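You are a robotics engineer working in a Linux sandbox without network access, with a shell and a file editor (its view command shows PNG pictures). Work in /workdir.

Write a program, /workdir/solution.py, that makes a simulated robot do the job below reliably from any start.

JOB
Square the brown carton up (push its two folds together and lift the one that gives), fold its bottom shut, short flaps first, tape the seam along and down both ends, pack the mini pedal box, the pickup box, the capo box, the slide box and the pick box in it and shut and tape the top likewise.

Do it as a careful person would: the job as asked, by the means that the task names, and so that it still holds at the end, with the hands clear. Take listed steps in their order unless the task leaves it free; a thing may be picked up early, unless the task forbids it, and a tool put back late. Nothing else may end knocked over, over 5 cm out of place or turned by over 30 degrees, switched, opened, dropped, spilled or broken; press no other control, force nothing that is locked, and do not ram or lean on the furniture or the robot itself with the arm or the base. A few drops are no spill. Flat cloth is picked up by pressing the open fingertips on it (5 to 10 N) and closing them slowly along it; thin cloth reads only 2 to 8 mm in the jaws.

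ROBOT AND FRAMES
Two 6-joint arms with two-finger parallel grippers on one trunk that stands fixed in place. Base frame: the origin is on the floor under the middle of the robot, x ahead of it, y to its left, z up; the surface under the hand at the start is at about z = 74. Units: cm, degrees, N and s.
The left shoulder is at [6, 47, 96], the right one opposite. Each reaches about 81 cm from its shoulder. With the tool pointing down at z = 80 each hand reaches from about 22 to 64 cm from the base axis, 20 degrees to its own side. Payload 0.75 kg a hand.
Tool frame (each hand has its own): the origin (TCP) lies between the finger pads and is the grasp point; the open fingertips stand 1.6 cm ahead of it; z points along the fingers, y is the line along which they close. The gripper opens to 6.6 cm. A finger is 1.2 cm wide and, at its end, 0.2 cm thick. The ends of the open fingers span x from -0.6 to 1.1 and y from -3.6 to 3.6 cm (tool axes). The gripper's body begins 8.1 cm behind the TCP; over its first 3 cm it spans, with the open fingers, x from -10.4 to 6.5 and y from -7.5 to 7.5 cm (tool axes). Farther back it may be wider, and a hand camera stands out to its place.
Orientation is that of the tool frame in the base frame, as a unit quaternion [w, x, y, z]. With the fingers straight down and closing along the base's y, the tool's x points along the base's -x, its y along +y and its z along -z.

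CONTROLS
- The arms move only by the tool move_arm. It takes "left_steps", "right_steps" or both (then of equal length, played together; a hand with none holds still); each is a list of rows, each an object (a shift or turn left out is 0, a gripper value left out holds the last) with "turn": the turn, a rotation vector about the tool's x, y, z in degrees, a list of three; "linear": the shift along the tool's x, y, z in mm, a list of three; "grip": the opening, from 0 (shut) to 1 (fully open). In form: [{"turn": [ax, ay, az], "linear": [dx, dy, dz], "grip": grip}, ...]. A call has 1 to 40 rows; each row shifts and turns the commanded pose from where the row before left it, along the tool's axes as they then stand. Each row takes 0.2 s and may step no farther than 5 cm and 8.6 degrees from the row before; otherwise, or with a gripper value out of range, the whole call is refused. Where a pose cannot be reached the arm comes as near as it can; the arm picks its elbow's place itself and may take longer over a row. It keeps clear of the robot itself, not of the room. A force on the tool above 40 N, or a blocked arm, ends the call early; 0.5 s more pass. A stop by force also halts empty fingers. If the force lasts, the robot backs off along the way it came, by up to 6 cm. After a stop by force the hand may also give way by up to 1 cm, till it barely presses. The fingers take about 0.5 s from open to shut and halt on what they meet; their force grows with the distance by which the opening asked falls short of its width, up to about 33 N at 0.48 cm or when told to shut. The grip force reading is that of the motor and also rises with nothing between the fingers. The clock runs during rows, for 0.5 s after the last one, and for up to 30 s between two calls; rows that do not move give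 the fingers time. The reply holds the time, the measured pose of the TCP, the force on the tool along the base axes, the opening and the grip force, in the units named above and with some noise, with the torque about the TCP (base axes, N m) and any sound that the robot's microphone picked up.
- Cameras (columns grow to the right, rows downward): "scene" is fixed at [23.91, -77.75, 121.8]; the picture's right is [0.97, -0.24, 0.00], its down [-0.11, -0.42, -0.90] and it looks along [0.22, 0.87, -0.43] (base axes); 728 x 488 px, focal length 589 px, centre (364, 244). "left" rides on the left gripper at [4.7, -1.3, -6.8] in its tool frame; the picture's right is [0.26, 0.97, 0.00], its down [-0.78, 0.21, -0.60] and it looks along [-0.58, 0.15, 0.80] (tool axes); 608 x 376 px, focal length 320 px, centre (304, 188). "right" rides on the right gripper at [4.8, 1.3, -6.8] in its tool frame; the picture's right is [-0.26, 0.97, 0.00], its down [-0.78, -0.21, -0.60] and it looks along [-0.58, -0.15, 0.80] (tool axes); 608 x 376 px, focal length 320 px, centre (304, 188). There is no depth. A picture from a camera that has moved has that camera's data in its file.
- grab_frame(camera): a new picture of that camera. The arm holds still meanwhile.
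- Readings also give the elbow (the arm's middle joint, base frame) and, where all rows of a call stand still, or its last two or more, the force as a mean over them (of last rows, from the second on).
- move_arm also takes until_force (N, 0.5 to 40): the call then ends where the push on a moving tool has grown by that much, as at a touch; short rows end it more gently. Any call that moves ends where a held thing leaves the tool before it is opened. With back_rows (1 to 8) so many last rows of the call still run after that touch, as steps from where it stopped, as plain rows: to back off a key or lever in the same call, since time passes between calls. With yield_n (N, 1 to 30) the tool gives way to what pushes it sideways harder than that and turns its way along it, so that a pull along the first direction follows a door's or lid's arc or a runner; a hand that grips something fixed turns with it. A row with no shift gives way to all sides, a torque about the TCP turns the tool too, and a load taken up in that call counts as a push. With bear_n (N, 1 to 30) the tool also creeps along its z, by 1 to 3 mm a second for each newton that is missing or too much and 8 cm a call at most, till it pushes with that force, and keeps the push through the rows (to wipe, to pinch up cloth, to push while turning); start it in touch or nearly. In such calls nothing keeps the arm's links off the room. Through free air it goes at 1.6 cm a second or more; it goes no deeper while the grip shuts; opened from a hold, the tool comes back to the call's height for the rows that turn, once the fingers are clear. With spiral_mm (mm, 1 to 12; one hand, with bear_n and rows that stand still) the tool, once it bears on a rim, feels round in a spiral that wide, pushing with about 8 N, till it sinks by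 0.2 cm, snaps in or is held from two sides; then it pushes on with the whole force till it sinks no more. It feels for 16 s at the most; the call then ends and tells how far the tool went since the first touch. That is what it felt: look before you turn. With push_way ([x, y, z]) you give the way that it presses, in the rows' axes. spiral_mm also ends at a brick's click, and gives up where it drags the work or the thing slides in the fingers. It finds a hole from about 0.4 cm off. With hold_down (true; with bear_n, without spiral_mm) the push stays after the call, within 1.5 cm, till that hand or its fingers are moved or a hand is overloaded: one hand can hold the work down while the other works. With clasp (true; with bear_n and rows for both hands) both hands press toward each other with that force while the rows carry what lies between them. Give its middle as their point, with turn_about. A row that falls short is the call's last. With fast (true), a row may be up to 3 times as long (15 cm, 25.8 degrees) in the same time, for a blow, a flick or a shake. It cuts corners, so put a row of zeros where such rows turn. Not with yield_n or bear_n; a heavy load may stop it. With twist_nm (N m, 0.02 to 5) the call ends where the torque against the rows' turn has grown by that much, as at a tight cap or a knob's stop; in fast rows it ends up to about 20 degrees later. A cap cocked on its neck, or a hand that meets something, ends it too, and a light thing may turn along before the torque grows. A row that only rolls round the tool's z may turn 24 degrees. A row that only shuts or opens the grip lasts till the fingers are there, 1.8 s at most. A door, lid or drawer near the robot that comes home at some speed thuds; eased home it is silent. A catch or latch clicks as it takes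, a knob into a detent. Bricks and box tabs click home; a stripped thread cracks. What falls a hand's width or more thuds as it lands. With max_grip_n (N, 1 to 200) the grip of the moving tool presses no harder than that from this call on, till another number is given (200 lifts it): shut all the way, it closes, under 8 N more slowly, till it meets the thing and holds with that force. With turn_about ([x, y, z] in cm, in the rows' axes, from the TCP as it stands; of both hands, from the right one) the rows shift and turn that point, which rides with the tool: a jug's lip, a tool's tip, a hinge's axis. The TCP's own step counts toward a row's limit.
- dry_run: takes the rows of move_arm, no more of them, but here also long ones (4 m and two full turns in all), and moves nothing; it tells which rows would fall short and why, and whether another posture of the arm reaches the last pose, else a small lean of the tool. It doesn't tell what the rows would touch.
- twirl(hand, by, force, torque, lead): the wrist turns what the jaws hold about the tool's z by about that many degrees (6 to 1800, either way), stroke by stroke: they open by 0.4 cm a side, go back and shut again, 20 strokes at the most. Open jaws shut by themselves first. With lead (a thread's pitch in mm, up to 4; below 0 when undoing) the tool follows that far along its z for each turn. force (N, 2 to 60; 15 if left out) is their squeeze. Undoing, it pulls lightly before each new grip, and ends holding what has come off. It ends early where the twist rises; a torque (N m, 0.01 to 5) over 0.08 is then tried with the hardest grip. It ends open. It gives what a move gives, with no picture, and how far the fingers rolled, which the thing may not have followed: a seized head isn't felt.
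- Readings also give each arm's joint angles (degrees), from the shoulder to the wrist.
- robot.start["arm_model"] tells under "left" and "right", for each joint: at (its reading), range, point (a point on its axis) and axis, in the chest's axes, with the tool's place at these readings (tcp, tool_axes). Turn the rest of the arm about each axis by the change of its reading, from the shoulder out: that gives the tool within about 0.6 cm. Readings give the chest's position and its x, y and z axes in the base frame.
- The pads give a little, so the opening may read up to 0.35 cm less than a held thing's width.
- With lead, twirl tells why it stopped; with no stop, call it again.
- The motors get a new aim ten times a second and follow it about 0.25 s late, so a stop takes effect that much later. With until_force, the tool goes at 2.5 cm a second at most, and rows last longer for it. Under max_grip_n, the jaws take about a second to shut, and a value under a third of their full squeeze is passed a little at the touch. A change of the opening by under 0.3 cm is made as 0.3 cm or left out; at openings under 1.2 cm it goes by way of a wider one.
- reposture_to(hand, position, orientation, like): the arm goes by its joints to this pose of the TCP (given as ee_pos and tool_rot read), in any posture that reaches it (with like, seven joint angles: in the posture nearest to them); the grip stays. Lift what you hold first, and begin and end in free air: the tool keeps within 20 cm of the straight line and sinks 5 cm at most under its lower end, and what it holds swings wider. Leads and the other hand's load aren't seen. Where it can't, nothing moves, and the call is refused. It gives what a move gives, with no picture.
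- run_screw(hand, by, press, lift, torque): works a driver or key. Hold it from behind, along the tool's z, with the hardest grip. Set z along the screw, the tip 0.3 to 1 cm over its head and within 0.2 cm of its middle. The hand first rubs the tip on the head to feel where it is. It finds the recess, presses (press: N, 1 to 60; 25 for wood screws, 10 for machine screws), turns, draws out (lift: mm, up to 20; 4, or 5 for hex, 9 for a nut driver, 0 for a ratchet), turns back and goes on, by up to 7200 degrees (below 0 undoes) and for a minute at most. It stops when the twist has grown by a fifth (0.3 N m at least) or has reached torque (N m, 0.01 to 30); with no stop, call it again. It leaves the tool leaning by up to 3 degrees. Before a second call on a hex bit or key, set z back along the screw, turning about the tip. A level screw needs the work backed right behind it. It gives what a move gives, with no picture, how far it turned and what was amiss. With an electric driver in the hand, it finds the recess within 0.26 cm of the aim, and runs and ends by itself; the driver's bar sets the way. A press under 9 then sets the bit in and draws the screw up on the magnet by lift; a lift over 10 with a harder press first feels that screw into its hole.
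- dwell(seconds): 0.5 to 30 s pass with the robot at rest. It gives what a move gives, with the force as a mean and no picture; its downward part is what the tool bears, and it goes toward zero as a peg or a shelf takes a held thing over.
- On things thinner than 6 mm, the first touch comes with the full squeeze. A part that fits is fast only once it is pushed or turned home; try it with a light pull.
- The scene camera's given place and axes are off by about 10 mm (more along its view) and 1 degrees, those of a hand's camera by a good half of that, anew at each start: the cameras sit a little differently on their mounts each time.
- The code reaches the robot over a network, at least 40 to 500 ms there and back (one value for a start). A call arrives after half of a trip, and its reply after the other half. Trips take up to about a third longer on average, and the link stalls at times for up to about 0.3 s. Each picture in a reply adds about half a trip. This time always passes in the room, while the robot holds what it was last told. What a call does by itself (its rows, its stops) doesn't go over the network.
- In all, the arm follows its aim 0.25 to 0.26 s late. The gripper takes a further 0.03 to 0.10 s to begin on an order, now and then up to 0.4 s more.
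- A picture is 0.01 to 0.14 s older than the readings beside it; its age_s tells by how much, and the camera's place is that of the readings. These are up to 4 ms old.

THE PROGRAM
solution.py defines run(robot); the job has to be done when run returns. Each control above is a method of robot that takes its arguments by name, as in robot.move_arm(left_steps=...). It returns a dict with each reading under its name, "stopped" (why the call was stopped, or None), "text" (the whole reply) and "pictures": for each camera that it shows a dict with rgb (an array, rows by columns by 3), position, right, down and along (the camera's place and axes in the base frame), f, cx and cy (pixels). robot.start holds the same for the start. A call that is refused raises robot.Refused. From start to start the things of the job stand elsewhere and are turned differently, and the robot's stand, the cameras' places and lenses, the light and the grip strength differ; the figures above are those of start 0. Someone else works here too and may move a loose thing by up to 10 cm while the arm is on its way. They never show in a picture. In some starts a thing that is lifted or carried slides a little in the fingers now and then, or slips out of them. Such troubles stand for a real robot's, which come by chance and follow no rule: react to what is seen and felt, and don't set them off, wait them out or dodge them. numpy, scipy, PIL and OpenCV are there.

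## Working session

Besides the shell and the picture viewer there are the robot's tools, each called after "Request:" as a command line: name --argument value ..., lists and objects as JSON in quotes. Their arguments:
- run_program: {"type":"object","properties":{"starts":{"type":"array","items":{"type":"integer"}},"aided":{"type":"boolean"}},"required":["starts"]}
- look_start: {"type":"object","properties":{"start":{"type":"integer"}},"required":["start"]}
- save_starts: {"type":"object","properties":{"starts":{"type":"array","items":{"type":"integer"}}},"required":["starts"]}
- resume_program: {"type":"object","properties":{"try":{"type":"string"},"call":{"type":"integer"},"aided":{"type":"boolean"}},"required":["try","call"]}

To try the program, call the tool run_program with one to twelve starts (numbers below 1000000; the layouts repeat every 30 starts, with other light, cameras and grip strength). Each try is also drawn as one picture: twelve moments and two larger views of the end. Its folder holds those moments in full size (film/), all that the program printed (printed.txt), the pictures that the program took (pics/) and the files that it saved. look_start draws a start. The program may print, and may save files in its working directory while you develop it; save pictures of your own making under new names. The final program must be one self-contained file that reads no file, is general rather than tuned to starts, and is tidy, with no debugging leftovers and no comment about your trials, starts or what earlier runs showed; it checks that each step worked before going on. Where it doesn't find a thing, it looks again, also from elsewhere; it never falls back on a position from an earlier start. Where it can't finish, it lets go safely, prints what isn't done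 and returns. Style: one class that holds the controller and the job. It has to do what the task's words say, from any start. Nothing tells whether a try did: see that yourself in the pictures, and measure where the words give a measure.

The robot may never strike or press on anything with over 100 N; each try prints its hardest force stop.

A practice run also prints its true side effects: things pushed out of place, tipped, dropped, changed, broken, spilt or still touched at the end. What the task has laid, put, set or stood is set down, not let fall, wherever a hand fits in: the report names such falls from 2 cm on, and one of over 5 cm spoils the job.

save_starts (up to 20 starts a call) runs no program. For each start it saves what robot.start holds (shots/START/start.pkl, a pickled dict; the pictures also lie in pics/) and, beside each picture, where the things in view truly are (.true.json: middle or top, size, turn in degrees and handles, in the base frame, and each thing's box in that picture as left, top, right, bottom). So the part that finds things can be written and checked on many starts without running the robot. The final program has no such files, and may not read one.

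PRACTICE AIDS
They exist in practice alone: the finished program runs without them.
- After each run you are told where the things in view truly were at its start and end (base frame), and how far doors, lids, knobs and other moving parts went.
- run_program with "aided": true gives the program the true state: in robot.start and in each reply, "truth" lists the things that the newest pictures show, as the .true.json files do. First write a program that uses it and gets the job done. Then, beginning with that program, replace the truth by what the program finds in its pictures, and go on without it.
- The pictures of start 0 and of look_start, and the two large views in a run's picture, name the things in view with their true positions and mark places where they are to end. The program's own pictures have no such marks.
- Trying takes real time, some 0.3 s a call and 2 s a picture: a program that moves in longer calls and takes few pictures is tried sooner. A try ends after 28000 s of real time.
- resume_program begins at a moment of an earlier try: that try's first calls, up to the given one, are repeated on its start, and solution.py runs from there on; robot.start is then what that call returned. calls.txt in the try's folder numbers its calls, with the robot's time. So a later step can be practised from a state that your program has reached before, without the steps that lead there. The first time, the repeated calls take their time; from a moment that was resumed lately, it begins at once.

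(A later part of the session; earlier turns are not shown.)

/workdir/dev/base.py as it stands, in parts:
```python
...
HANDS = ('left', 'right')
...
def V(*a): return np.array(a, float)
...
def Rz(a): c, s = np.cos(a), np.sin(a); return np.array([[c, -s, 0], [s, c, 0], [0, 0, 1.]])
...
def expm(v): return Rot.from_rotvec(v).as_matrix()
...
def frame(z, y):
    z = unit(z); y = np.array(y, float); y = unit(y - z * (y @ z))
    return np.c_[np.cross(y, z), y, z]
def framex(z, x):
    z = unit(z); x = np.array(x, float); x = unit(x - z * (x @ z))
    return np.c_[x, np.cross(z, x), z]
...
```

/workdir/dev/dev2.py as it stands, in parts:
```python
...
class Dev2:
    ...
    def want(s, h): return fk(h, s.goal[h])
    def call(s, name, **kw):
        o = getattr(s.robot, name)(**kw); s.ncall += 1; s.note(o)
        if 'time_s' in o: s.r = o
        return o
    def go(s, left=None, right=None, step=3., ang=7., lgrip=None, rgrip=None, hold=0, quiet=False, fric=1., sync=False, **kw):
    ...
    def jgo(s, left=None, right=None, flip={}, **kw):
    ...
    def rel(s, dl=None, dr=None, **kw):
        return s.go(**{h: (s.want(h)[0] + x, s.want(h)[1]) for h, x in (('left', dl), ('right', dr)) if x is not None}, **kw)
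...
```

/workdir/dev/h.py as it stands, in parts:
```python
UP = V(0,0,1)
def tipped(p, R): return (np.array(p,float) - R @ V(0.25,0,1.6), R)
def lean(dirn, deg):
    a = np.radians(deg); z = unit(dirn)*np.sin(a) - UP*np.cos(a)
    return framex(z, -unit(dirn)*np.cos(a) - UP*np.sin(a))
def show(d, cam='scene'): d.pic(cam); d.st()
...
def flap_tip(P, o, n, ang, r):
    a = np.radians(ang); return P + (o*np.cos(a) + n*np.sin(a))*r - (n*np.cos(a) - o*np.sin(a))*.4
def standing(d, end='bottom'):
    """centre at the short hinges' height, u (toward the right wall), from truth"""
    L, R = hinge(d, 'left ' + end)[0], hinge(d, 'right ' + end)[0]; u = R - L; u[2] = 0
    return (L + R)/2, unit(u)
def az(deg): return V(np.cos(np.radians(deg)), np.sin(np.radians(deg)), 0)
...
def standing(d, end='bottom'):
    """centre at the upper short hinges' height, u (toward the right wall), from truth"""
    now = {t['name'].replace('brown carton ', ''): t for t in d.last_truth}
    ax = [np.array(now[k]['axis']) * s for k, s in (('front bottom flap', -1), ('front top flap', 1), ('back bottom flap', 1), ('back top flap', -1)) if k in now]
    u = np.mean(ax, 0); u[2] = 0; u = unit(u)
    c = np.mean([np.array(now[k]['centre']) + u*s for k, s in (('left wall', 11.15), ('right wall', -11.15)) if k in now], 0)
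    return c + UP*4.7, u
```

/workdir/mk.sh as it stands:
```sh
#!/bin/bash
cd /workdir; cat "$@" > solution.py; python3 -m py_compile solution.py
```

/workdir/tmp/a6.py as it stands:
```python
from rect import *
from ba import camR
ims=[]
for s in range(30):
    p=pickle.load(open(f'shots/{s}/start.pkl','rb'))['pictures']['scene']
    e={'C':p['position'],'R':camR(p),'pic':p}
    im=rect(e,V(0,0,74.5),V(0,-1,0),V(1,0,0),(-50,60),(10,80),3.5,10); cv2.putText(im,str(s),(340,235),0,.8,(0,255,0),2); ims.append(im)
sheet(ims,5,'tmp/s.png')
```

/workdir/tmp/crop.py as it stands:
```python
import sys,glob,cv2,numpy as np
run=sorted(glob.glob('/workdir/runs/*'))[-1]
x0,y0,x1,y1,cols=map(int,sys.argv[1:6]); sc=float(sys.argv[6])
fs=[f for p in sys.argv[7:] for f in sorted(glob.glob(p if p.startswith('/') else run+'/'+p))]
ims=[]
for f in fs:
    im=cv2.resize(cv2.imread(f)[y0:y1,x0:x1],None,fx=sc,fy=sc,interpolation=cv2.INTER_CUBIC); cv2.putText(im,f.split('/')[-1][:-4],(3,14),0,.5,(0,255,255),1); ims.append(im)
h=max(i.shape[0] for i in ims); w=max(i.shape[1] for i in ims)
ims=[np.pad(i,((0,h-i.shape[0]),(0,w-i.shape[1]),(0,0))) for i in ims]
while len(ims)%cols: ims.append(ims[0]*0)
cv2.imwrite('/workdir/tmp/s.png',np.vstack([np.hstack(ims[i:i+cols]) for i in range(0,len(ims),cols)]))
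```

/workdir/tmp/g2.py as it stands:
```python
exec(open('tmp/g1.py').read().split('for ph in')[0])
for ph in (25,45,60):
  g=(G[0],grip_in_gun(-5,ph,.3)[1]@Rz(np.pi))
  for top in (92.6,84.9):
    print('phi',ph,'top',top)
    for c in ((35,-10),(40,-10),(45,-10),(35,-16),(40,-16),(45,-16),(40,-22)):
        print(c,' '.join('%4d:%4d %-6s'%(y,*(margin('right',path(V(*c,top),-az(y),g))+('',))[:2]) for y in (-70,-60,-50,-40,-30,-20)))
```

```bash
cd /workdir; cat dev/ba.py; cat dev/cal0.py; cat dev/e1.py; cat tmp/a1.py tmp/a2.py tmp/a3.py | head -120; python tmp/a6.py
```

```text
import sys; sys.path.insert(0,'/workdir/dev')
from base import *
from scipy.optimize import least_squares
from scipy.sparse import lil_matrix
def camR(p): 
    u,_,vt=np.linalg.svd(np.c_[p['right'],p['down'],p['along']]); return u@vt
def build(E):
    masks={}
    for h in HANDS:
        ims=[e['pic']['rgb'].max(2) for e in E if e['cam']==h]
        if ims: masks[h]=cv2.erode((np.percentile(ims,90,axis=0)>75).astype(np.uint8),np.ones((9,9)))
    sift=cv2.SIFT_create(1500,contrastThreshold=0.015)
    F=[]
    for e in E:
        g=cv2.cvtColor(e['pic']['rgb'],cv2.COLOR_RGB2GRAY)
        k,dsc=sift.detectAndCompute(g,masks[e['cam']]); dsc=np.sqrt(dsc/dsc.sum(1,keepdims=True))
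        uv=np.array([x.pt for x in k])+0.5-0.25; p=e['pic']
        F.append((uv,dsc,np.c_[(uv-[p['cx'],p['cy']])/p['f'],np.ones(len(uv))]))
    par={}
    def find(a):
        while par.setdefault(a,a)!=a: a=par[a]
        return a
    for i in range(len(E)):
        for j in range(i):
            S=F[i][1]@F[j][1].T; D=np.sqrt(np.maximum(2-2*S,0)); o=np.argsort(D,1)[:,:2]; r=np.arange(len(D))
            ok=(D[r,o[:,0]]<0.75*D[r,o[:,1]])&(D.argmin(0)[o[:,0]]==r)
            a=r[ok]; b=o[ok,0]
            if len(a)<15: continue
            ra=F[i][2][a]@camR(E[i]['pic']).T; rb=F[j][2][b]@camR(E[j]['pic']).T; t=unit(E[i]['pic']['position']-E[j]['pic']['position'])
            n=np.cross(t,ra); n/=np.linalg.norm(n,axis=1,keepdims=True)
            ok=np.abs((n*rb).sum(1))/np.linalg.norm(rb,axis=1)<0.15; a=a[ok]; b=b[ok]
            if len(a)<15: continue
            Em,m=cv2.findEssentialMat(F[i][2][a,:2],F[j][2][b,:2],np.eye(3),cv2.RANSAC,0.999,1.0/320)
            if m is None or m.sum()<15: continue
            for x,y in zip(a[m[:,0]>0],b[m[:,0]>0]): par[find((i,x))]=find((j,y))
    T={}
    for k in list(par): T.setdefault(find(k),[]).append(k)
    T=[t for t in T.values() if len(t)>=3 and len({i for i,_ in t})==len(t)]
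    ci=np.array([i for t in T for i,_ in t]); pi=np.array([k for k,t in enumerate(T) for _ in t]); xy=np.array([F[i][2][x,:2] for t in T for i,x in t])
    return ci,pi,xy
def tri(C,R,ci,pi,xy):
    d=np.einsum('nij,nj->ni',R[ci],np.c_[xy,np.ones(len(xy))]); d/=np.linalg.norm(d,axis=1,keepdims=True)
    M=np.eye(3)-d[:,:,None]*d[:,None,:]; n=pi.max()+1
    A=np.zeros((n,3,3)); b=np.zeros((n,3)); np.add.at(A,pi,M); np.add.at(b,pi,np.einsum('nij,nj->ni',M,C[ci]))
    return np.linalg.solve(A+1e-9*np.eye(3),b[...,None])[...,0]
def solve(E,ci,pi,xy,iters=30):
    C0=np.array([e['pic']['position'] for e in E]); R0=np.array([camR(e['pic']) for e in E]); C=C0.copy(); R=R0.copy()
    X=tri(C,R,ci,pi,xy); n=len(E); m=len(X)
    for it in range(iters):
        Y=np.einsum('nji,nj->ni',R[ci],X[pi]-C[ci]); z=np.maximum(Y[:,2],3)
        r=(Y[:,:2]/z[:,None]-xy)*320; e=np.linalg.norm(r,axis=1); sc=max(0.6,20*0.7**it)
        w=1/(1+(e/sc)**2)*(Y[:,2]>3)/sc**2
        P=np.zeros((len(r),2,3)); P[:,0,0]=P[:,1,1]=320/z; P[:,:,2]=-320*Y[:,:2]/z[:,None]**2
        JX=P@R[ci].transpose(0,2,1); D=X[pi]-C[ci]
        K=np.zeros((len(r),3,3)); K[:,0,1]=-D[:,2];K[:,0,2]=D[:,1];K[:,1,0]=D[:,2];K[:,1,2]=-D[:,0];K[:,2,0]=-D[:,1];K[:,2,1]=D[:,0]
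        JC=np.concatenate([-JX,JX@K],2)
        U=np.zeros((n,6,6)); Vv=np.zeros((m,3,3)); gc=np.zeros((n,6)); gx=np.zeros((m,3)); W=np.zeros((m,n,6,3))
        np.add.at(U,ci,w[:,None,None]*JC.transpose(0,2,1)@JC); np.add.at(Vv,pi,w[:,None,None]*JX.transpose(0,2,1)@JX)
        np.add.at(gc,ci,w[:,None]*np.einsum('nij,ni->nj',JC,r)); np.add.at(gx,pi,w[:,None]*np.einsum('nij,ni->nj',JX,r))
        W[pi,ci]=w[:,None,None]*JC.transpose(0,2,1)@JX; W=W.reshape(m,6*n,3)
        pw=np.r_[[1/1.**2]*3,[1/0.1**2]*3]; pr=np.c_[C-C0,logm(R@R0.transpose(0,2,1))]
        U+=np.diag(pw); gc+=pr*pw; Vi=np.linalg.inv(Vv+1e-3*np.eye(3))
        WV=W@Vi; H=-WV.transpose(1,0,2).reshape(6*n,-1)@W.transpose(1,0,2).reshape(6*n,-1).T
        for i in range(n): H[6*i:6*i+6,6*i:6*i+6]+=U[i]
        dc=-np.linalg.solve(H,gc.ravel()-np.einsum('mij,mj->i',WV,gx))
        X=X-np.einsum('mij,mj->mi',Vi,gx+np.einsum('mij,i->mj',W,dc)); dc=dc.reshape(n,6)
        C=C+dc[:,:3]; R=expm(dc[:,3:])@R
    print('median err',np.median(e),'n',len(e),'inl',(e<1.5).mean())
    return C,R,X,e
if __name__=='__main__':
    L=pickle.load(open(sys.argv[1]+'/log.pkl','rb')); E=[e for e in L if e['kind']=='pic' and e['cam']!='scene']
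    ci,pi,xy=build(E); C,R,X,er=solve(E,ci,pi,xy)
    pickle.dump((ci,pi,xy,C,R,X,er),open(sys.argv[1]+'/ba.pkl','wb'))
    for i,e in enumerate(E):
        h=e['cam']; p,Rt=pose(h,e['r']); R0=camR(e['pic']); dR=R[i]@R0.T
        tcp=C[i]+dR@(p-e['pic']['position'])
        print(h[0],((ci==i)&(er<1.5)).sum(),np.degrees(angles(h,e['r'])).round().astype(int),'dC',C[i]-e['pic']['position'],'dtcp',tcp-p,'rot base',np.degrees(logm(dR)),'tool',Rt.T@np.degrees(logm(dR)))
CAL0 = {'right': V(-0.35, 0.18, 0.18, 1.46, 1., 2.95, 0.25, 0.37, 0.07, -0.18, -0.12, 0.11),
        'left': V(0.31, 0.36, -0.07, -0.3, 2.3, -1.52, 0.18, -0.81, 0.58, 0.26, -0.27, -0.06)}
def run(robot):
    d = Dev(robot)
    print(os.getcwd(), os.path.exists('/workdir/dev/base.py'))
    rng = np.random.default_rng(0)
    t0=time.time()
    home = dict(d.cmd)
    d.go(left=(V(30,35,102), home['left'][1]))
    for h in ('right','left'):
        sg = SIDE[h]; k = 0
        while k < 22:
            eye = V(rng.uniform(25, 50), -sg*rng.uniform(-3, 30), rng.uniform(98, 118))
            at = V(rng.uniform(45, 62), rng.uniform(-15, 15), 76)
            az = rng.uniform(-.2, 1.3)*sg
            p, R = look_pose(h, eye, at, Rz(az) @ V(0, 1, 0))
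            a = ik(h, p, R, angles(h, d.r))
            if a is None or (a < LIM[:, 0] + .15).any() or (a > LIM[:, 1] - .15).any() or a[4] < .4 or a[2] < .5 or p[2] < 88 or p[0] > 50 or abs(a[3])>1.6: continue
            k += 1
            d.go(**{h: (p, R)}, hold=2); d.pic(h)
        d.go(**{h: (V(28, -sg*35, 104), home[h][1])})
    print(time.time()-t0)
    d.save()
import sys; sys.path.insert(0,'/workdir/dev')
from base import *
L=pickle.load(open('runs/005_start0/log.pkl','rb'))
prev={}
for e in L:
    if e['kind']!='pic': continue
    h=e['cam']; a=angles(h,e['r']); ac=ik(h,*e['cmd'][h],a)
    p,R=pose(h,e['r']); am=ik(h,p,R,a)
    F=np.r_[e['r'][h+'_wrist_force'],np.array(e['r'][h+'_ft_torque'])*100]
    tau=jac(h,a).T@F/100
    pic=e['pic']; Rc=np.c_[pic['right'],pic['down'],pic['along']]
    print(h[0],'dq',np.degrees(ac-prev.get(h,ac)).round(0),'err',np.degrees(a-ac),'fk',np.degrees(am-a).round(1),'tau',tau)
    prev[h]=ac
print(R.T@(pic['position']-p),R.T@Rc, pic['f'])
import sys; sys.path.insert(0,'/workdir/dev')
from ba import *
run=sys.argv[1]
L=pickle.load(open(run+'/log.pkl','rb')); E=[e for e in L if e['kind']=='pic' and e['cam']!='scene']
ci,pi,xy,C,R,X,er=pickle.load(open(run+'/ba.pkl','rb'))
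def grav(h,a):
    R1=Rz(a[0]);R2=R1@Ry(a[1]);R3=R1@Ry(a[1]+a[2]);R4=R3@Rz(a[3]);R5=R4@Ry(a[4]);R6=R5@Rz(a[5])
    S=SHOULDER[h];El=S+R2@V(5.95,0,30);W=El+R3[:,2]*30
    ms=[(1,0.8,S+R2@V(2,0,21)),(2,0.32,El+R3[:,2]*10.5),(3,0.41,El+R3[:,2]*25),(4,.115,W+R5[:,2]*4.6),(5,0.75,W+R6@V(0.5,0,11))]
    ax=[V(0,0,1),R1[:,1],R1[:,1],R3[:,2],R4[:,1],R5[:,2]];pt=[S,S,El,W,W,W]
    return np.array([sum(ax[j]@np.cross(c-pt[j],V(0,0,-9.81*m))/100 for k,m,c in ms if k>=j) for j in range(6)])
D=[];prev={}
for e in E:
    h=e['cam'];a=angles(h,e['r']);p,Rt=pose(h,e['r']);a=ik(h,p,Rt,a)
    D.append((h,a,Rt.T@(e['pic']['position']-p),Rt.T@camR(e['pic']),grav(h,a),np.sign(a-prev.get(h,a)))); prev[h]=a
def res(x,use):
    out=[];G=expm(np.radians(x[0:3]));t=x[3:6];s=1+x[6]/100
    for i,(h,a,cp,cR,g,dr) in enumerate(D):
        y=x[7:37] if h=='right' else x[37:67]
        da=y[:6]+use[0]*y[12:18]*g+use[1]*y[18:24]*np.tanh(g/0.05)+use[2]*y[24:30]*dr
        p,Rt=fk(h,a+np.radians(da)); c=p+Rt@(cp+y[6:9]); Rc=Rt@expm(np.radians(y[9:12]))@cR
        c2=G@(C[i]-[40,0,90])*s+[40,0,90]+t
        out.append(np.r_[(c-c2)/0.05,np.degrees(logm(Rc@(G@R[i]).T))/0.1])
    return np.array(out)
for use in ([0,0,0],[1,0,0],[0,1,0],[0,0,1],[1,1,0],[1,1,1]):
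    pr=np.r_[[3]*7,([2]*6+[.4]*3+[.6]*3+[1]*18)*2]
    o=least_squares(lambda x:np.r_[res(x,use).ravel(),x/pr],np.zeros(67),loss='soft_l1')
    r=res(o.x,use); print(use,'rms',np.sqrt((r**2).mean(0))*([.05]*3+[.1]*3),'gauge',o.x[:7])
    for y in (o.x[7:37],o.x[37:]): print('   off',y[:6],'cam',y[6:12],'flex',y[12:18],'bl',y[18:24],'dir',y[24:])
import sys; sys.path.insert(0,'/workdir/dev')
from ba import *
exec(open('/workdir/dev/cal0.py').read())
sys.path.insert(0,'/workdir/tmp')
from sheet import sheet
L=pickle.load(open('runs/005_start0/log.pkl','rb')); E=[e for e in L if e['kind']=='pic' and e['cam']!='scene']
ci,pi,xy,C,R,X,er=pickle.load(open('runs/005_start0/ba.pkl','rb'))
T=json.load(open('shots/0/pics/000_scene.true.json'))['things']
def truecam(e):
    h=e['cam'];a=angles(h,e['r']);p,Rt=pose(h,e['r']);a=ik(h,p,Rt,a); y=CAL0[h]
    cp=Rt.T@(e['pic']['position']-p); cR=Rt.T@camR(e['pic'])
    p,Rt=fk(h,a+np.radians(y[:6])); return p+Rt@(cp+y[6:9]), Rt@expm(np.radians(y[9:12]))@cR
Cs=np.array([truecam(e)[0] for e in E]);Rs=np.array([truecam(e)[1] for e in E])
ok=er<1.5; X=tri(Cs,Rs,ci[ok],pi[ok],xy[ok])
for t in T:
    if 'size' in t and 'box' in t['name']:
        l=(X-t['centre'])@Rz(np.radians(t['yaw'])); m=(np.abs(l[:,:2])<np.array(t['size'][:2])/2-.4).all(1)&(np.abs(l[:,2]-t['size'][2]/2)<1.5)
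        print(t['name'],m.sum(),np.median(l[m,2])-t['size'][2]/2)
ims=[]
for i in (3,4,22,25,26,30):
    e=E[i]; im=cv2.resize(e['pic']['rgb'],None,fx=1.5,fy=1.5,interpolation=cv2.INTER_CUBIC)
    for t in T:
        if 'size' in t and len(t['size'])==3:
            P=np.array([[a,b,1] for a,b in((1,1),(1,-1),(-1,-1),(-1,1))])*np.array(t['size'])/2@Rz(np.radians(t['yaw'])).T+t['centre']
            Y=(P-Cs[i])@Rs[i]; uv=(Y[:,:2]/Y[:,2:]*320.1+[304,188])*1.5-.5
            cv2.polylines(im,[np.round(uv*16).astype(np.int32)],True,(0,255,0),1,cv2.LINE_AA,4)
    ims.append(im)
sheet(ims,2,'tmp/s.png')
```

View /workdir/tmp/s.png

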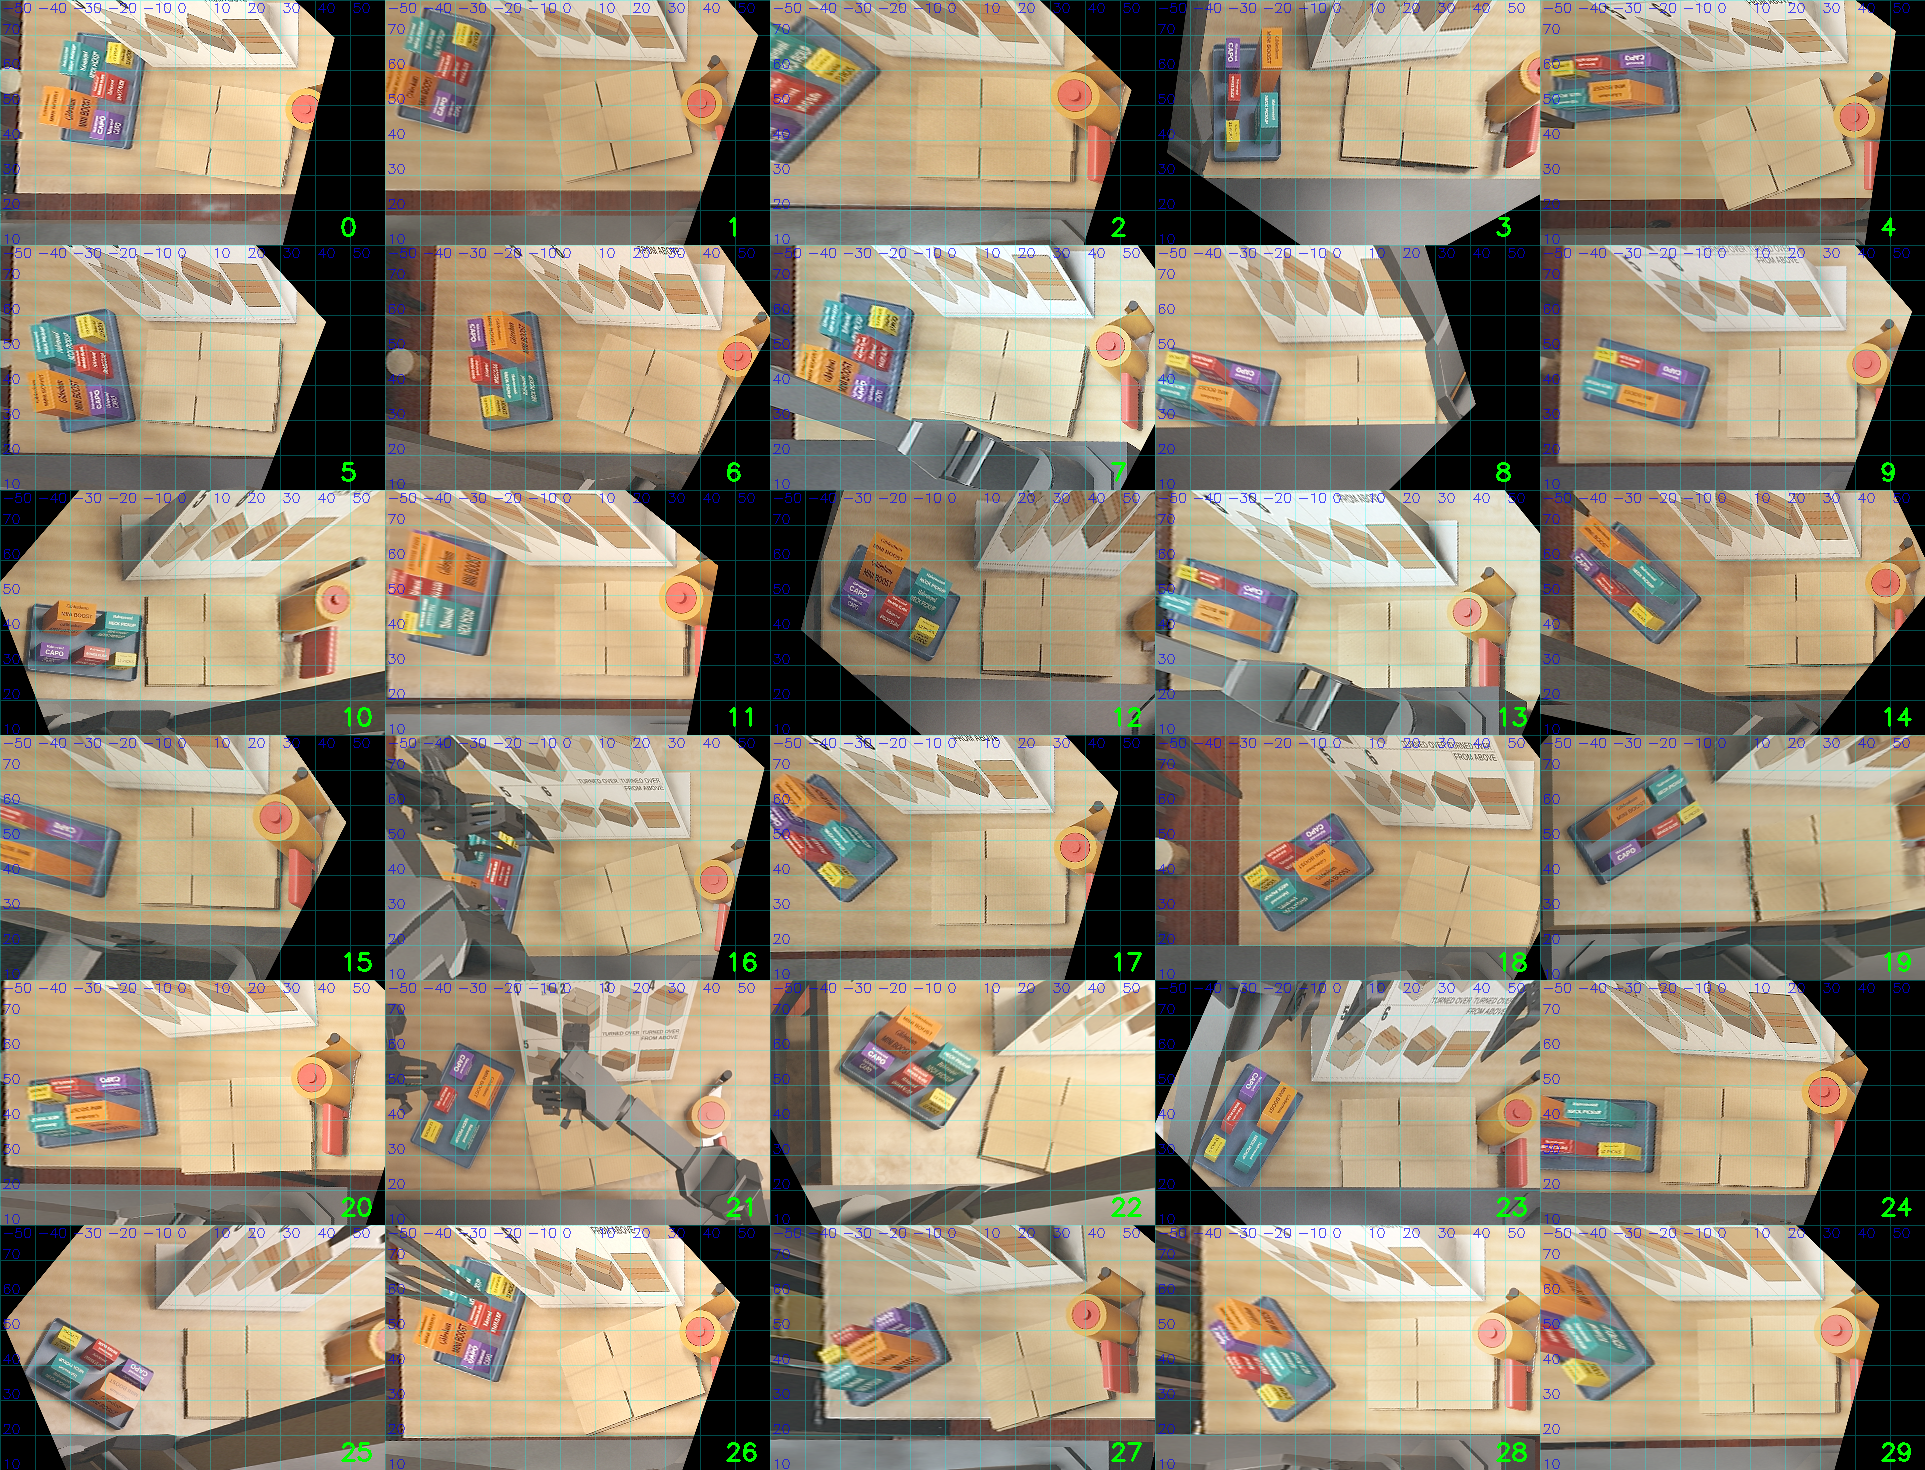

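```bash
cd /workdir
cat > dev/e28.py <<'E'
def shorts(d, end='bottom'):
    c, u = standing(d); f = np.cross(UP, u)
    def at(a, out=0, up=0):
        r = np.interp(a, [60,120,150], [6,4.5,3.2]); lam = np.radians(np.interp(a, [90, 140], [24, 3]))
        RR = expm(u*np.radians(8)) @ frame(-u*np.sin(lam) - UP*np.cos(lam), -u); RL = lean(u, np.interp(a, [90, 140], [38, 17]))
        return {h: tipped(flap_tip(c - n*10.6, UP, n, a, r) - n*out + UP*up, R) for h, n, R in (('left', u, RL), ('right', -u, RR))}
    d.jgo(**at(0, out=5, up=7), lgrip=0, rgrip=0, flip={'left': False, 'right': False}, quiet=True); d.go(**at(0, out=3), sync=True, quiet=True)
    def to(a0, a1):
        W = [at(a) for a in np.linspace(a0,a1,int(abs(a1-a0)/10)+2)]
        d.go(**{h: [w[h] for w in W] for h in HANDS}, step=1, quiet=a1<a0); show(d)
    to(0,170); d.call('dwell', seconds=10); to(170,60)
    d.rel(dl=UP*8-u*6, dr=UP*8+u*6, sync=True, quiet=True)
def longs(d):
    show(d); c, u = standing(d); f = np.cross(UP, u); c = c + UP*.4 - u*2
    RL = lean(az(-55), 50); RR = lean(az(90), 30) @ Rz(np.pi)
    def at(a, r=6.5, out=0, up=0):
        return {h: tipped(flap_tip(c - n*7.8, UP, n, a, r) - n*out + UP*up, R) for h, n, R in (('left', -f, RL), ('right', f, RR))}
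    d.jgo(**at(0, out=2, up=5), flip={'left': False, 'right': False}, quiet=True); d.go(**at(0, out=2), sync=True, quiet=True)
    def to(a0, a1):
        W = [at(a) for a in np.linspace(a0,a1,int(abs(a1-a0)/10)+2)]
        d.go(**{h: [w[h] for w in W] for h in HANDS}, step=1, quiet=a1<a0); show(d)
    to(0,105); d.call('dwell', seconds=10); to(105,15)
    d.rel(dl=UP*4, dr=UP*6-f*6+u*12, sync=True, quiet=True)
    c, u = standing(d); f = np.cross(UP, u); c = c + UP*.4 - u*4; RL = lean(u, 45)
    d.go(left=tipped(c + UP*8.5, RL), lgrip=.9, sync=True, quiet=True)
    d.go(left=tipped(c + UP*4, RL), step=1, quiet=True)
    d.go(left=tipped(c + UP*.5, RL), lgrip=.45, step=.7, quiet=True)
    d.go(left=tipped(c - UP*2.5, RL), step=.7); show(d)
def exp(d):
    G = Rz(np.radians(-99)); u, v = G[:,0], G[:,1]
    def hand(H, al, yaw=0, depth=2.5, psi=30):
        Q = Rz(np.radians(yaw)) @ expm(-u*np.radians(al))
        return H - Q @ v*depth, Q @ Rz(np.radians(psi)) @ framex(v, u)
    H0 = d.want('right')[0] + v*2.5; Y = -40; G2 = Rz(np.radians(Y))
    He = V(38,-13,74+18.1) + G2 @ V(2.5, 7.8, 0)
    def at(f): return hand(H0 + (He + UP*3 - H0)*f + UP*8*np.sin(np.pi*f), 93*f, -3*(1-f) + (Y+96)*f*f)
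    d.go(right=[at(f) for f in np.linspace(0,1,17)[1:]], step=1.5, sync=True)
    d.go(right=hand(He - UP*.2, 90, Y+96), step=1)
    d.go(rgrip=.9, hold=3, quiet=True); d.rel(dr=-d.want('right')[1][:,2]*9, sync=True, quiet=True); show(d); print(standing(d))
    shorts(d); longs(d); print(standing(d))
E
./mk.sh dev/base.py dev/cal0.py dev/dev2.py dev/h.py dev/e28.py; python tmp/mock.py 026 59
```

```text
RuntimeError: unreachable right [ 48.22 -11.7  102.19] None
```

```bash
cd /workdir; python - <<'E'
s=open('dev/e28.py').read()
s=s.replace("Y = -40; G2","Y = -220; G2")
s=s.replace("""    def at(f): return hand(H0 + (He + UP*3 - H0)*f + UP*8*np.sin(np.pi*f), 93*f, -3*(1-f) + (Y+96)*f*f)
""","""    def at(f):
        y = -3*(1-f) + (Y+96)*max(0, (f-.3)/.7); return hand(H0 + (He + UP*5 - H0)*f + UP*6*np.sin(np.pi*f), 93*min(1, f/.7), y)
""")
s=s.replace("c, u = standing(d); f","c, u = stand(d); f").replace("print(standing(d))","print(stand(d))")
s="""def stand(d):
    c, u = standing(d); return c, u*np.sign(u @ az(-40))
"""+s
open('dev/e28.py','w').write(s)
E
./mk.sh dev/base.py dev/cal0.py dev/dev2.py dev/h.py dev/e28.py; sed -e 's/^    c, u = standing(d); return.*/    return V(38,-13,91.8), az(-40)/' -i solution.py; python tmp/mock.py 026 59;./mk.sh dev/base.py dev/cal0.py dev/dev2.py dev/h.py dev/e28.py
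```

```text
mock ok
```

Request:
resume_program --try "026" --call 59 --aided true

```text
refused: try: one of 028_start0, 029_start0, 030_start0, 031_start0, 032_start0, 033_start0, 034_start0, 035_start0, 036_start0, 037_start0, 038_start0, 039_start0
```

Request:
resume_program --try "039_start0" --call 59 --aided true

```text
start 0: the program ran to its end; ended at 156 s after 21 calls; force stops 1, the hardest at 42 N; side effects: order carton right bottom is still touched; order carton front bottom is still touched; picture: runs/040_start0/film.png
truly, at the start (base frame, cm): brown carton middle [43.8, -6.6, 74.2], turned -98.0 degrees; mini pedal box middle [48.1, 26.8, 76.6], turned -7.0 degrees; brown carton inside top [39.4, -6.0, 82.3], turned -98.0 degrees; pickup box middle [62.0, 25.0, 76.0], turned -7.0 degrees; capo box middle [44.0, 18.0, 75.6], turned -9.0 degrees; slide box middle [54.7, 16.7, 76.0], turned -9.0 degrees; pick box middle [64.4, 15.5, 75.4], turned -6.0 degrees; brown carton front bottom flap middle [34.8, -5.3, 74.2], turned to 0.0 degrees (shut 90.0, open 0.0); brown carton left bottom flap middle [35.6, -2.4, 74.8], turned to 0.0 degrees (shut 90.0, open 0.0); brown carton back bottom flap middle [32.5, -21.2, 75.1], turned to 0.0 degrees (shut 90.0, open 0.0); brown carton left wall middle [44.2, -3.7, 74.8], turned to 2.0 degrees (shut 90.0, open 0.0); brown carton back wall middle [41.5, -22.5, 75.1], turned to 178.0 degrees (shut 90.0, open 0.0); brown carton right bottom flap middle [32.4, -24.2, 74.5], turned to -0.0 degrees (shut 90.0, open 0.0); brown carton right wall middle [41.1, -25.5, 74.5], turned to 2.0 degrees (shut 90.0, open 0.0); brown carton left top flap middle [52.9, -4.9, 74.8], turned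 to 0.0 degrees (shut 90.0, open 0.0); brown carton front top flap middle [52.9, -8.0, 74.2], turned to 0.0 degrees (shut 90.0, open 0.0)
truly, at the end (base frame, cm): brown carton middle [46.9, -5.5, 88.2], turned -160.0 degrees; mini pedal box middle [48.2, 27.1, 76.6], turned -8.0 degrees; brown carton inside top [50.3, -13.6, 91.3], turned -160.0 degrees; pickup box middle [62.1, 25.2, 76.0], turned -8.0 degrees; capo box middle [44.0, 18.4, 75.6], turned -10.0 degrees; slide box middle [54.7, 16.9, 76.0], turned -10.0 degrees; pick box middle [64.4, 15.6, 75.4], turned -7.0 degrees; brown carton back bottom flap middle [39.4, -19.9, 97.2], turned to 1.4 degrees (shut 90.0, open 0.0); brown carton right bottom flap middle [33.4, -16.8, 98.1], turned to -1.0 degrees (shut 90.0, open 0.0); brown carton front bottom flap middle [48.4, -6.5, 97.1], turned to 0.8 degrees (shut 90.0, open 0.0); brown carton right wall middle [32.0, -15.9, 89.5], turned to 35.5 degrees (shut 90.0, open 0.0); brown carton back wall middle [37.9, -19.0, 88.2], turned to 144.5 degrees (shut 90.0, open 0.0); brown carton left bottom flap middle [54.3, -9.6, 95.4], turned to -1.0 degrees (shut 90.0, open 0.0); brown carton left wall middle [52.8, -8.6, 86.8], turned to 35.5 degrees (shut 90.0, open 0.0); brown carton right top flap middle [30.5, -15.0, 81.0], turned to 0.0 degrees (shut 90.0, open 0.0); brown carton back top flap middle [36.4, -18.1, 79.2], turned to -0.4 degrees (shut 90.0, open 0.0)
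truly, parts that move: brown carton front bottom flap turns from 90 (shut) to 0 (open) degrees: 0 at the start, -1.4 to 1.4 on the way, 0.8 at the end; brown carton left bottom flap turns from 90 (shut) to 0 (open) degrees: 0 at the start, -1.1 to 1.9 on the way, -1 at the end; brown carton back bottom flap turns from 90 (shut) to 0 (open) degrees: 0 at the start, -2.3 to 6.6 on the way, 1.4 at the end; brown carton left wall turns from 90 (shut) to 0 (open) degrees: 2 at the start, 2 to 131.7 on the way, 35.5 at the end; brown carton back wall turns from 90 (shut) to 0 (open) degrees: 178 at the start, 48.3 to 178 on the way, 144.5 at the end; brown carton right bottom flap turns from 90 (shut) to 0 (open) degrees: -0 at the start, -5.8 to 1.1 on the way, -1 at the end; brown carton right wall turns from 90 (shut) to 0 (open) degrees: 2 at the start, 2 to 131.7 on the way, 35.5 at the end; brown carton left top flap turns from 90 (shut) to 0 (open) degrees: 0 at the start, -0.2 to 0 on the way, -0.2 at the end
resumed from /workdir/runs/026_start0/states.pkl 59
#60 r [ 31.  -17.5  99.6] err [ 0.  -0.1 -0.1] rot [ 0.  -0.2  0.6] F [ -5 -11  -4] w 0.24 q [ 65   8  97 -31  81 111]
#61 r [ 31.1 -17.4  94.4] err [0.2 0.1 0.5] rot [ 0.5 -0.6 -0.6] F [ 0  4 16] w 0.24 q [ 64  14  99 -31  77 114]
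   carton [46.6, -10.8, 87.1] yaw 135.0 tilt 90 walls [67.7, 112.3, 67.7] bot [0.4, -0.4, 0.1, -1.2] top [None, None, 1.3, -0.7]
(array([ 39.16, -14.07,  91.8 ]), array([ 0.71, -0.7 , -0.  ]))
#67 l [32.1 -7.1 90.3] err [ 0.1  0.  -1. ] rot [0.7 0.4 0.1] F [ 10 -21  -1] w 0.0 q [-66  44  54   7  64 -22]
#67 r [ 46.1 -20.9  90.3] err [0.1 0.9 2.7] rot [ 2.2 -2.3 -0.6] F [-13  -7  17] w 0.0 q [ 32  21  87   5  61 -19]
   carton [46.4, -7.7, 87.5] yaw 177.0 tilt 93 walls [38.2, 141.8, 38.2] bot [1.5, -0.8, -1.4, 2.4] top [-0.2, 0.0, 1.6, -0.7]
   carton [43.3, -6.0, 87.2] yaw -146.0 tilt 88 walls [37.2, 142.8, 37.2] bot [1.2, 1.1, -1.1, 0.1] top [-0.2, 0.0, 0.5, -0.1]
   carton [43.7, -6.7, 87.1] yaw -148.0 tilt 90 walls [52.7, 127.3, 52.7] bot [1.2, 1.1, -1.0, 0.5] top [-0.2, 0.0, 0.4, 0.0]
STOPPED stopped in row 24 (right hand): the force on the tool passed its limit
#76 l [ 40.1 -13.8  92.1] err [ 0.3 -0.1  1. ] rot [-1.  -0.6  0.1] F [-5  9 -1] w 0.0 q [-63  45  59  14  23 -15]
#76 r [ 42.2 -18.1  92.2] err [-0.   0.3  2.4] rot [ 2.   0.3 -2.5] F [-1 -3  4] w 0.0 q [ 28  14 100  33  54  99]
   carton [49.3, -7.2, 87.1] yaw -135.0 tilt 90 walls [4.5, 175.5, 4.5] bot [-1.1, -5.8, 1.4, 6.5] top [-0.2, 0.0, 0.4, -2.1]
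   carton [46.9, -5.5, 88.2] yaw -160.0 tilt 99 walls [35.5, 144.5, 35.5] bot [-1.0, -1.0, 0.8, 1.4] top [-0.2, 0.0, 0.4, -0.4]
in exp
    shorts(d); longs(d); print(stand(d))
               ~~~~~^^^
  File "solution.py", line 387, in longs
    d.rel(dl=UP*4, dr=UP*6-f*6+u*12, sync=True, quiet=True)
    ~~~~~^^^^^^^^^^^^^^^^^^^^^^^^^^^^^^^^^^^^^^^^^^^^^^^^^^
  File "solution.py", line 231, in rel
    return s.go(**{h: (s.want(h)[0] + x, s.want(h)[1]) for h, x in (('left', dl), ('right', dr)) if x is not None}, **kw)
           ~~~~^^^^^^^^^^^^^^^^^^^^^^^^^^^^^^^^^^^^^^^^^^^^^^^^^^^^^^^^^^^^^^^^^^^^^^^^^^^^^^^^^^^^^^^^^^^^^^^^^^^^^^^^^^
  File "solution.py", line 175, in go
    raise RuntimeError(f'unreachable {h} {p} {None if a is None else np.degrees(a)}')
RuntimeError: unreachable right [ 58.32 -20.93 105.84] None
```

```bash
cd /workdir; ls runs/040_start0/*.png; python tmp/crop.py 120 0 620 420 3 1.2 'p06[3-9]s.png' 'p07[0-1]s.png'; cat dev/e18.py
```

```text
runs/040_start0/film.png
runs/040_start0/p064s.png
runs/040_start0/p068s.png
runs/040_start0/p071s.png
runs/040_start0/p073s.png
runs/040_start0/p077s.png
runs/040_start0/p080s.png
def exp(d):
    d.go(rgrip=.7, hold=3); d.rel(dr=-d.want('right')[1][:,2]*9, sync=True); show(d)
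    c, u = standing(d); f = np.cross(UP, u); print(c, u)
    def at(a, r=6., out=0, up=0):
        H = {}
        for h in HANDS:
            s = SIDE[h]; n = -s*u; R = expm(u*np.radians(-8)) @ frame(n*np.sin(.45) - UP*np.cos(.45), -u)
            H[h] = tipped(flap_tip(c - n*10.6, UP, n, a, r) - n*out + UP*up, R)
        return H
    d.jgo(**at(0, out=5, up=7), lgrip=0, rgrip=0, flip={'left': False, 'right': False}); d.go(**at(0, out=3), sync=True); show(d)
    def to(a0, a1):
        W = [at(a, np.interp(a, [60,120], [6,4.5])) for a in np.linspace(a0,a1,int(abs(a1-a0)/10)+2)]
        d.go(**{h: [w[h] for w in W] for h in HANDS}, step=1, quiet=a1<a0); show(d)
    to(0,20); to(20,45); to(45,90); to(90,10); to(10,140); to(140,30)
    d.call('dwell', seconds=10); show(d)
```

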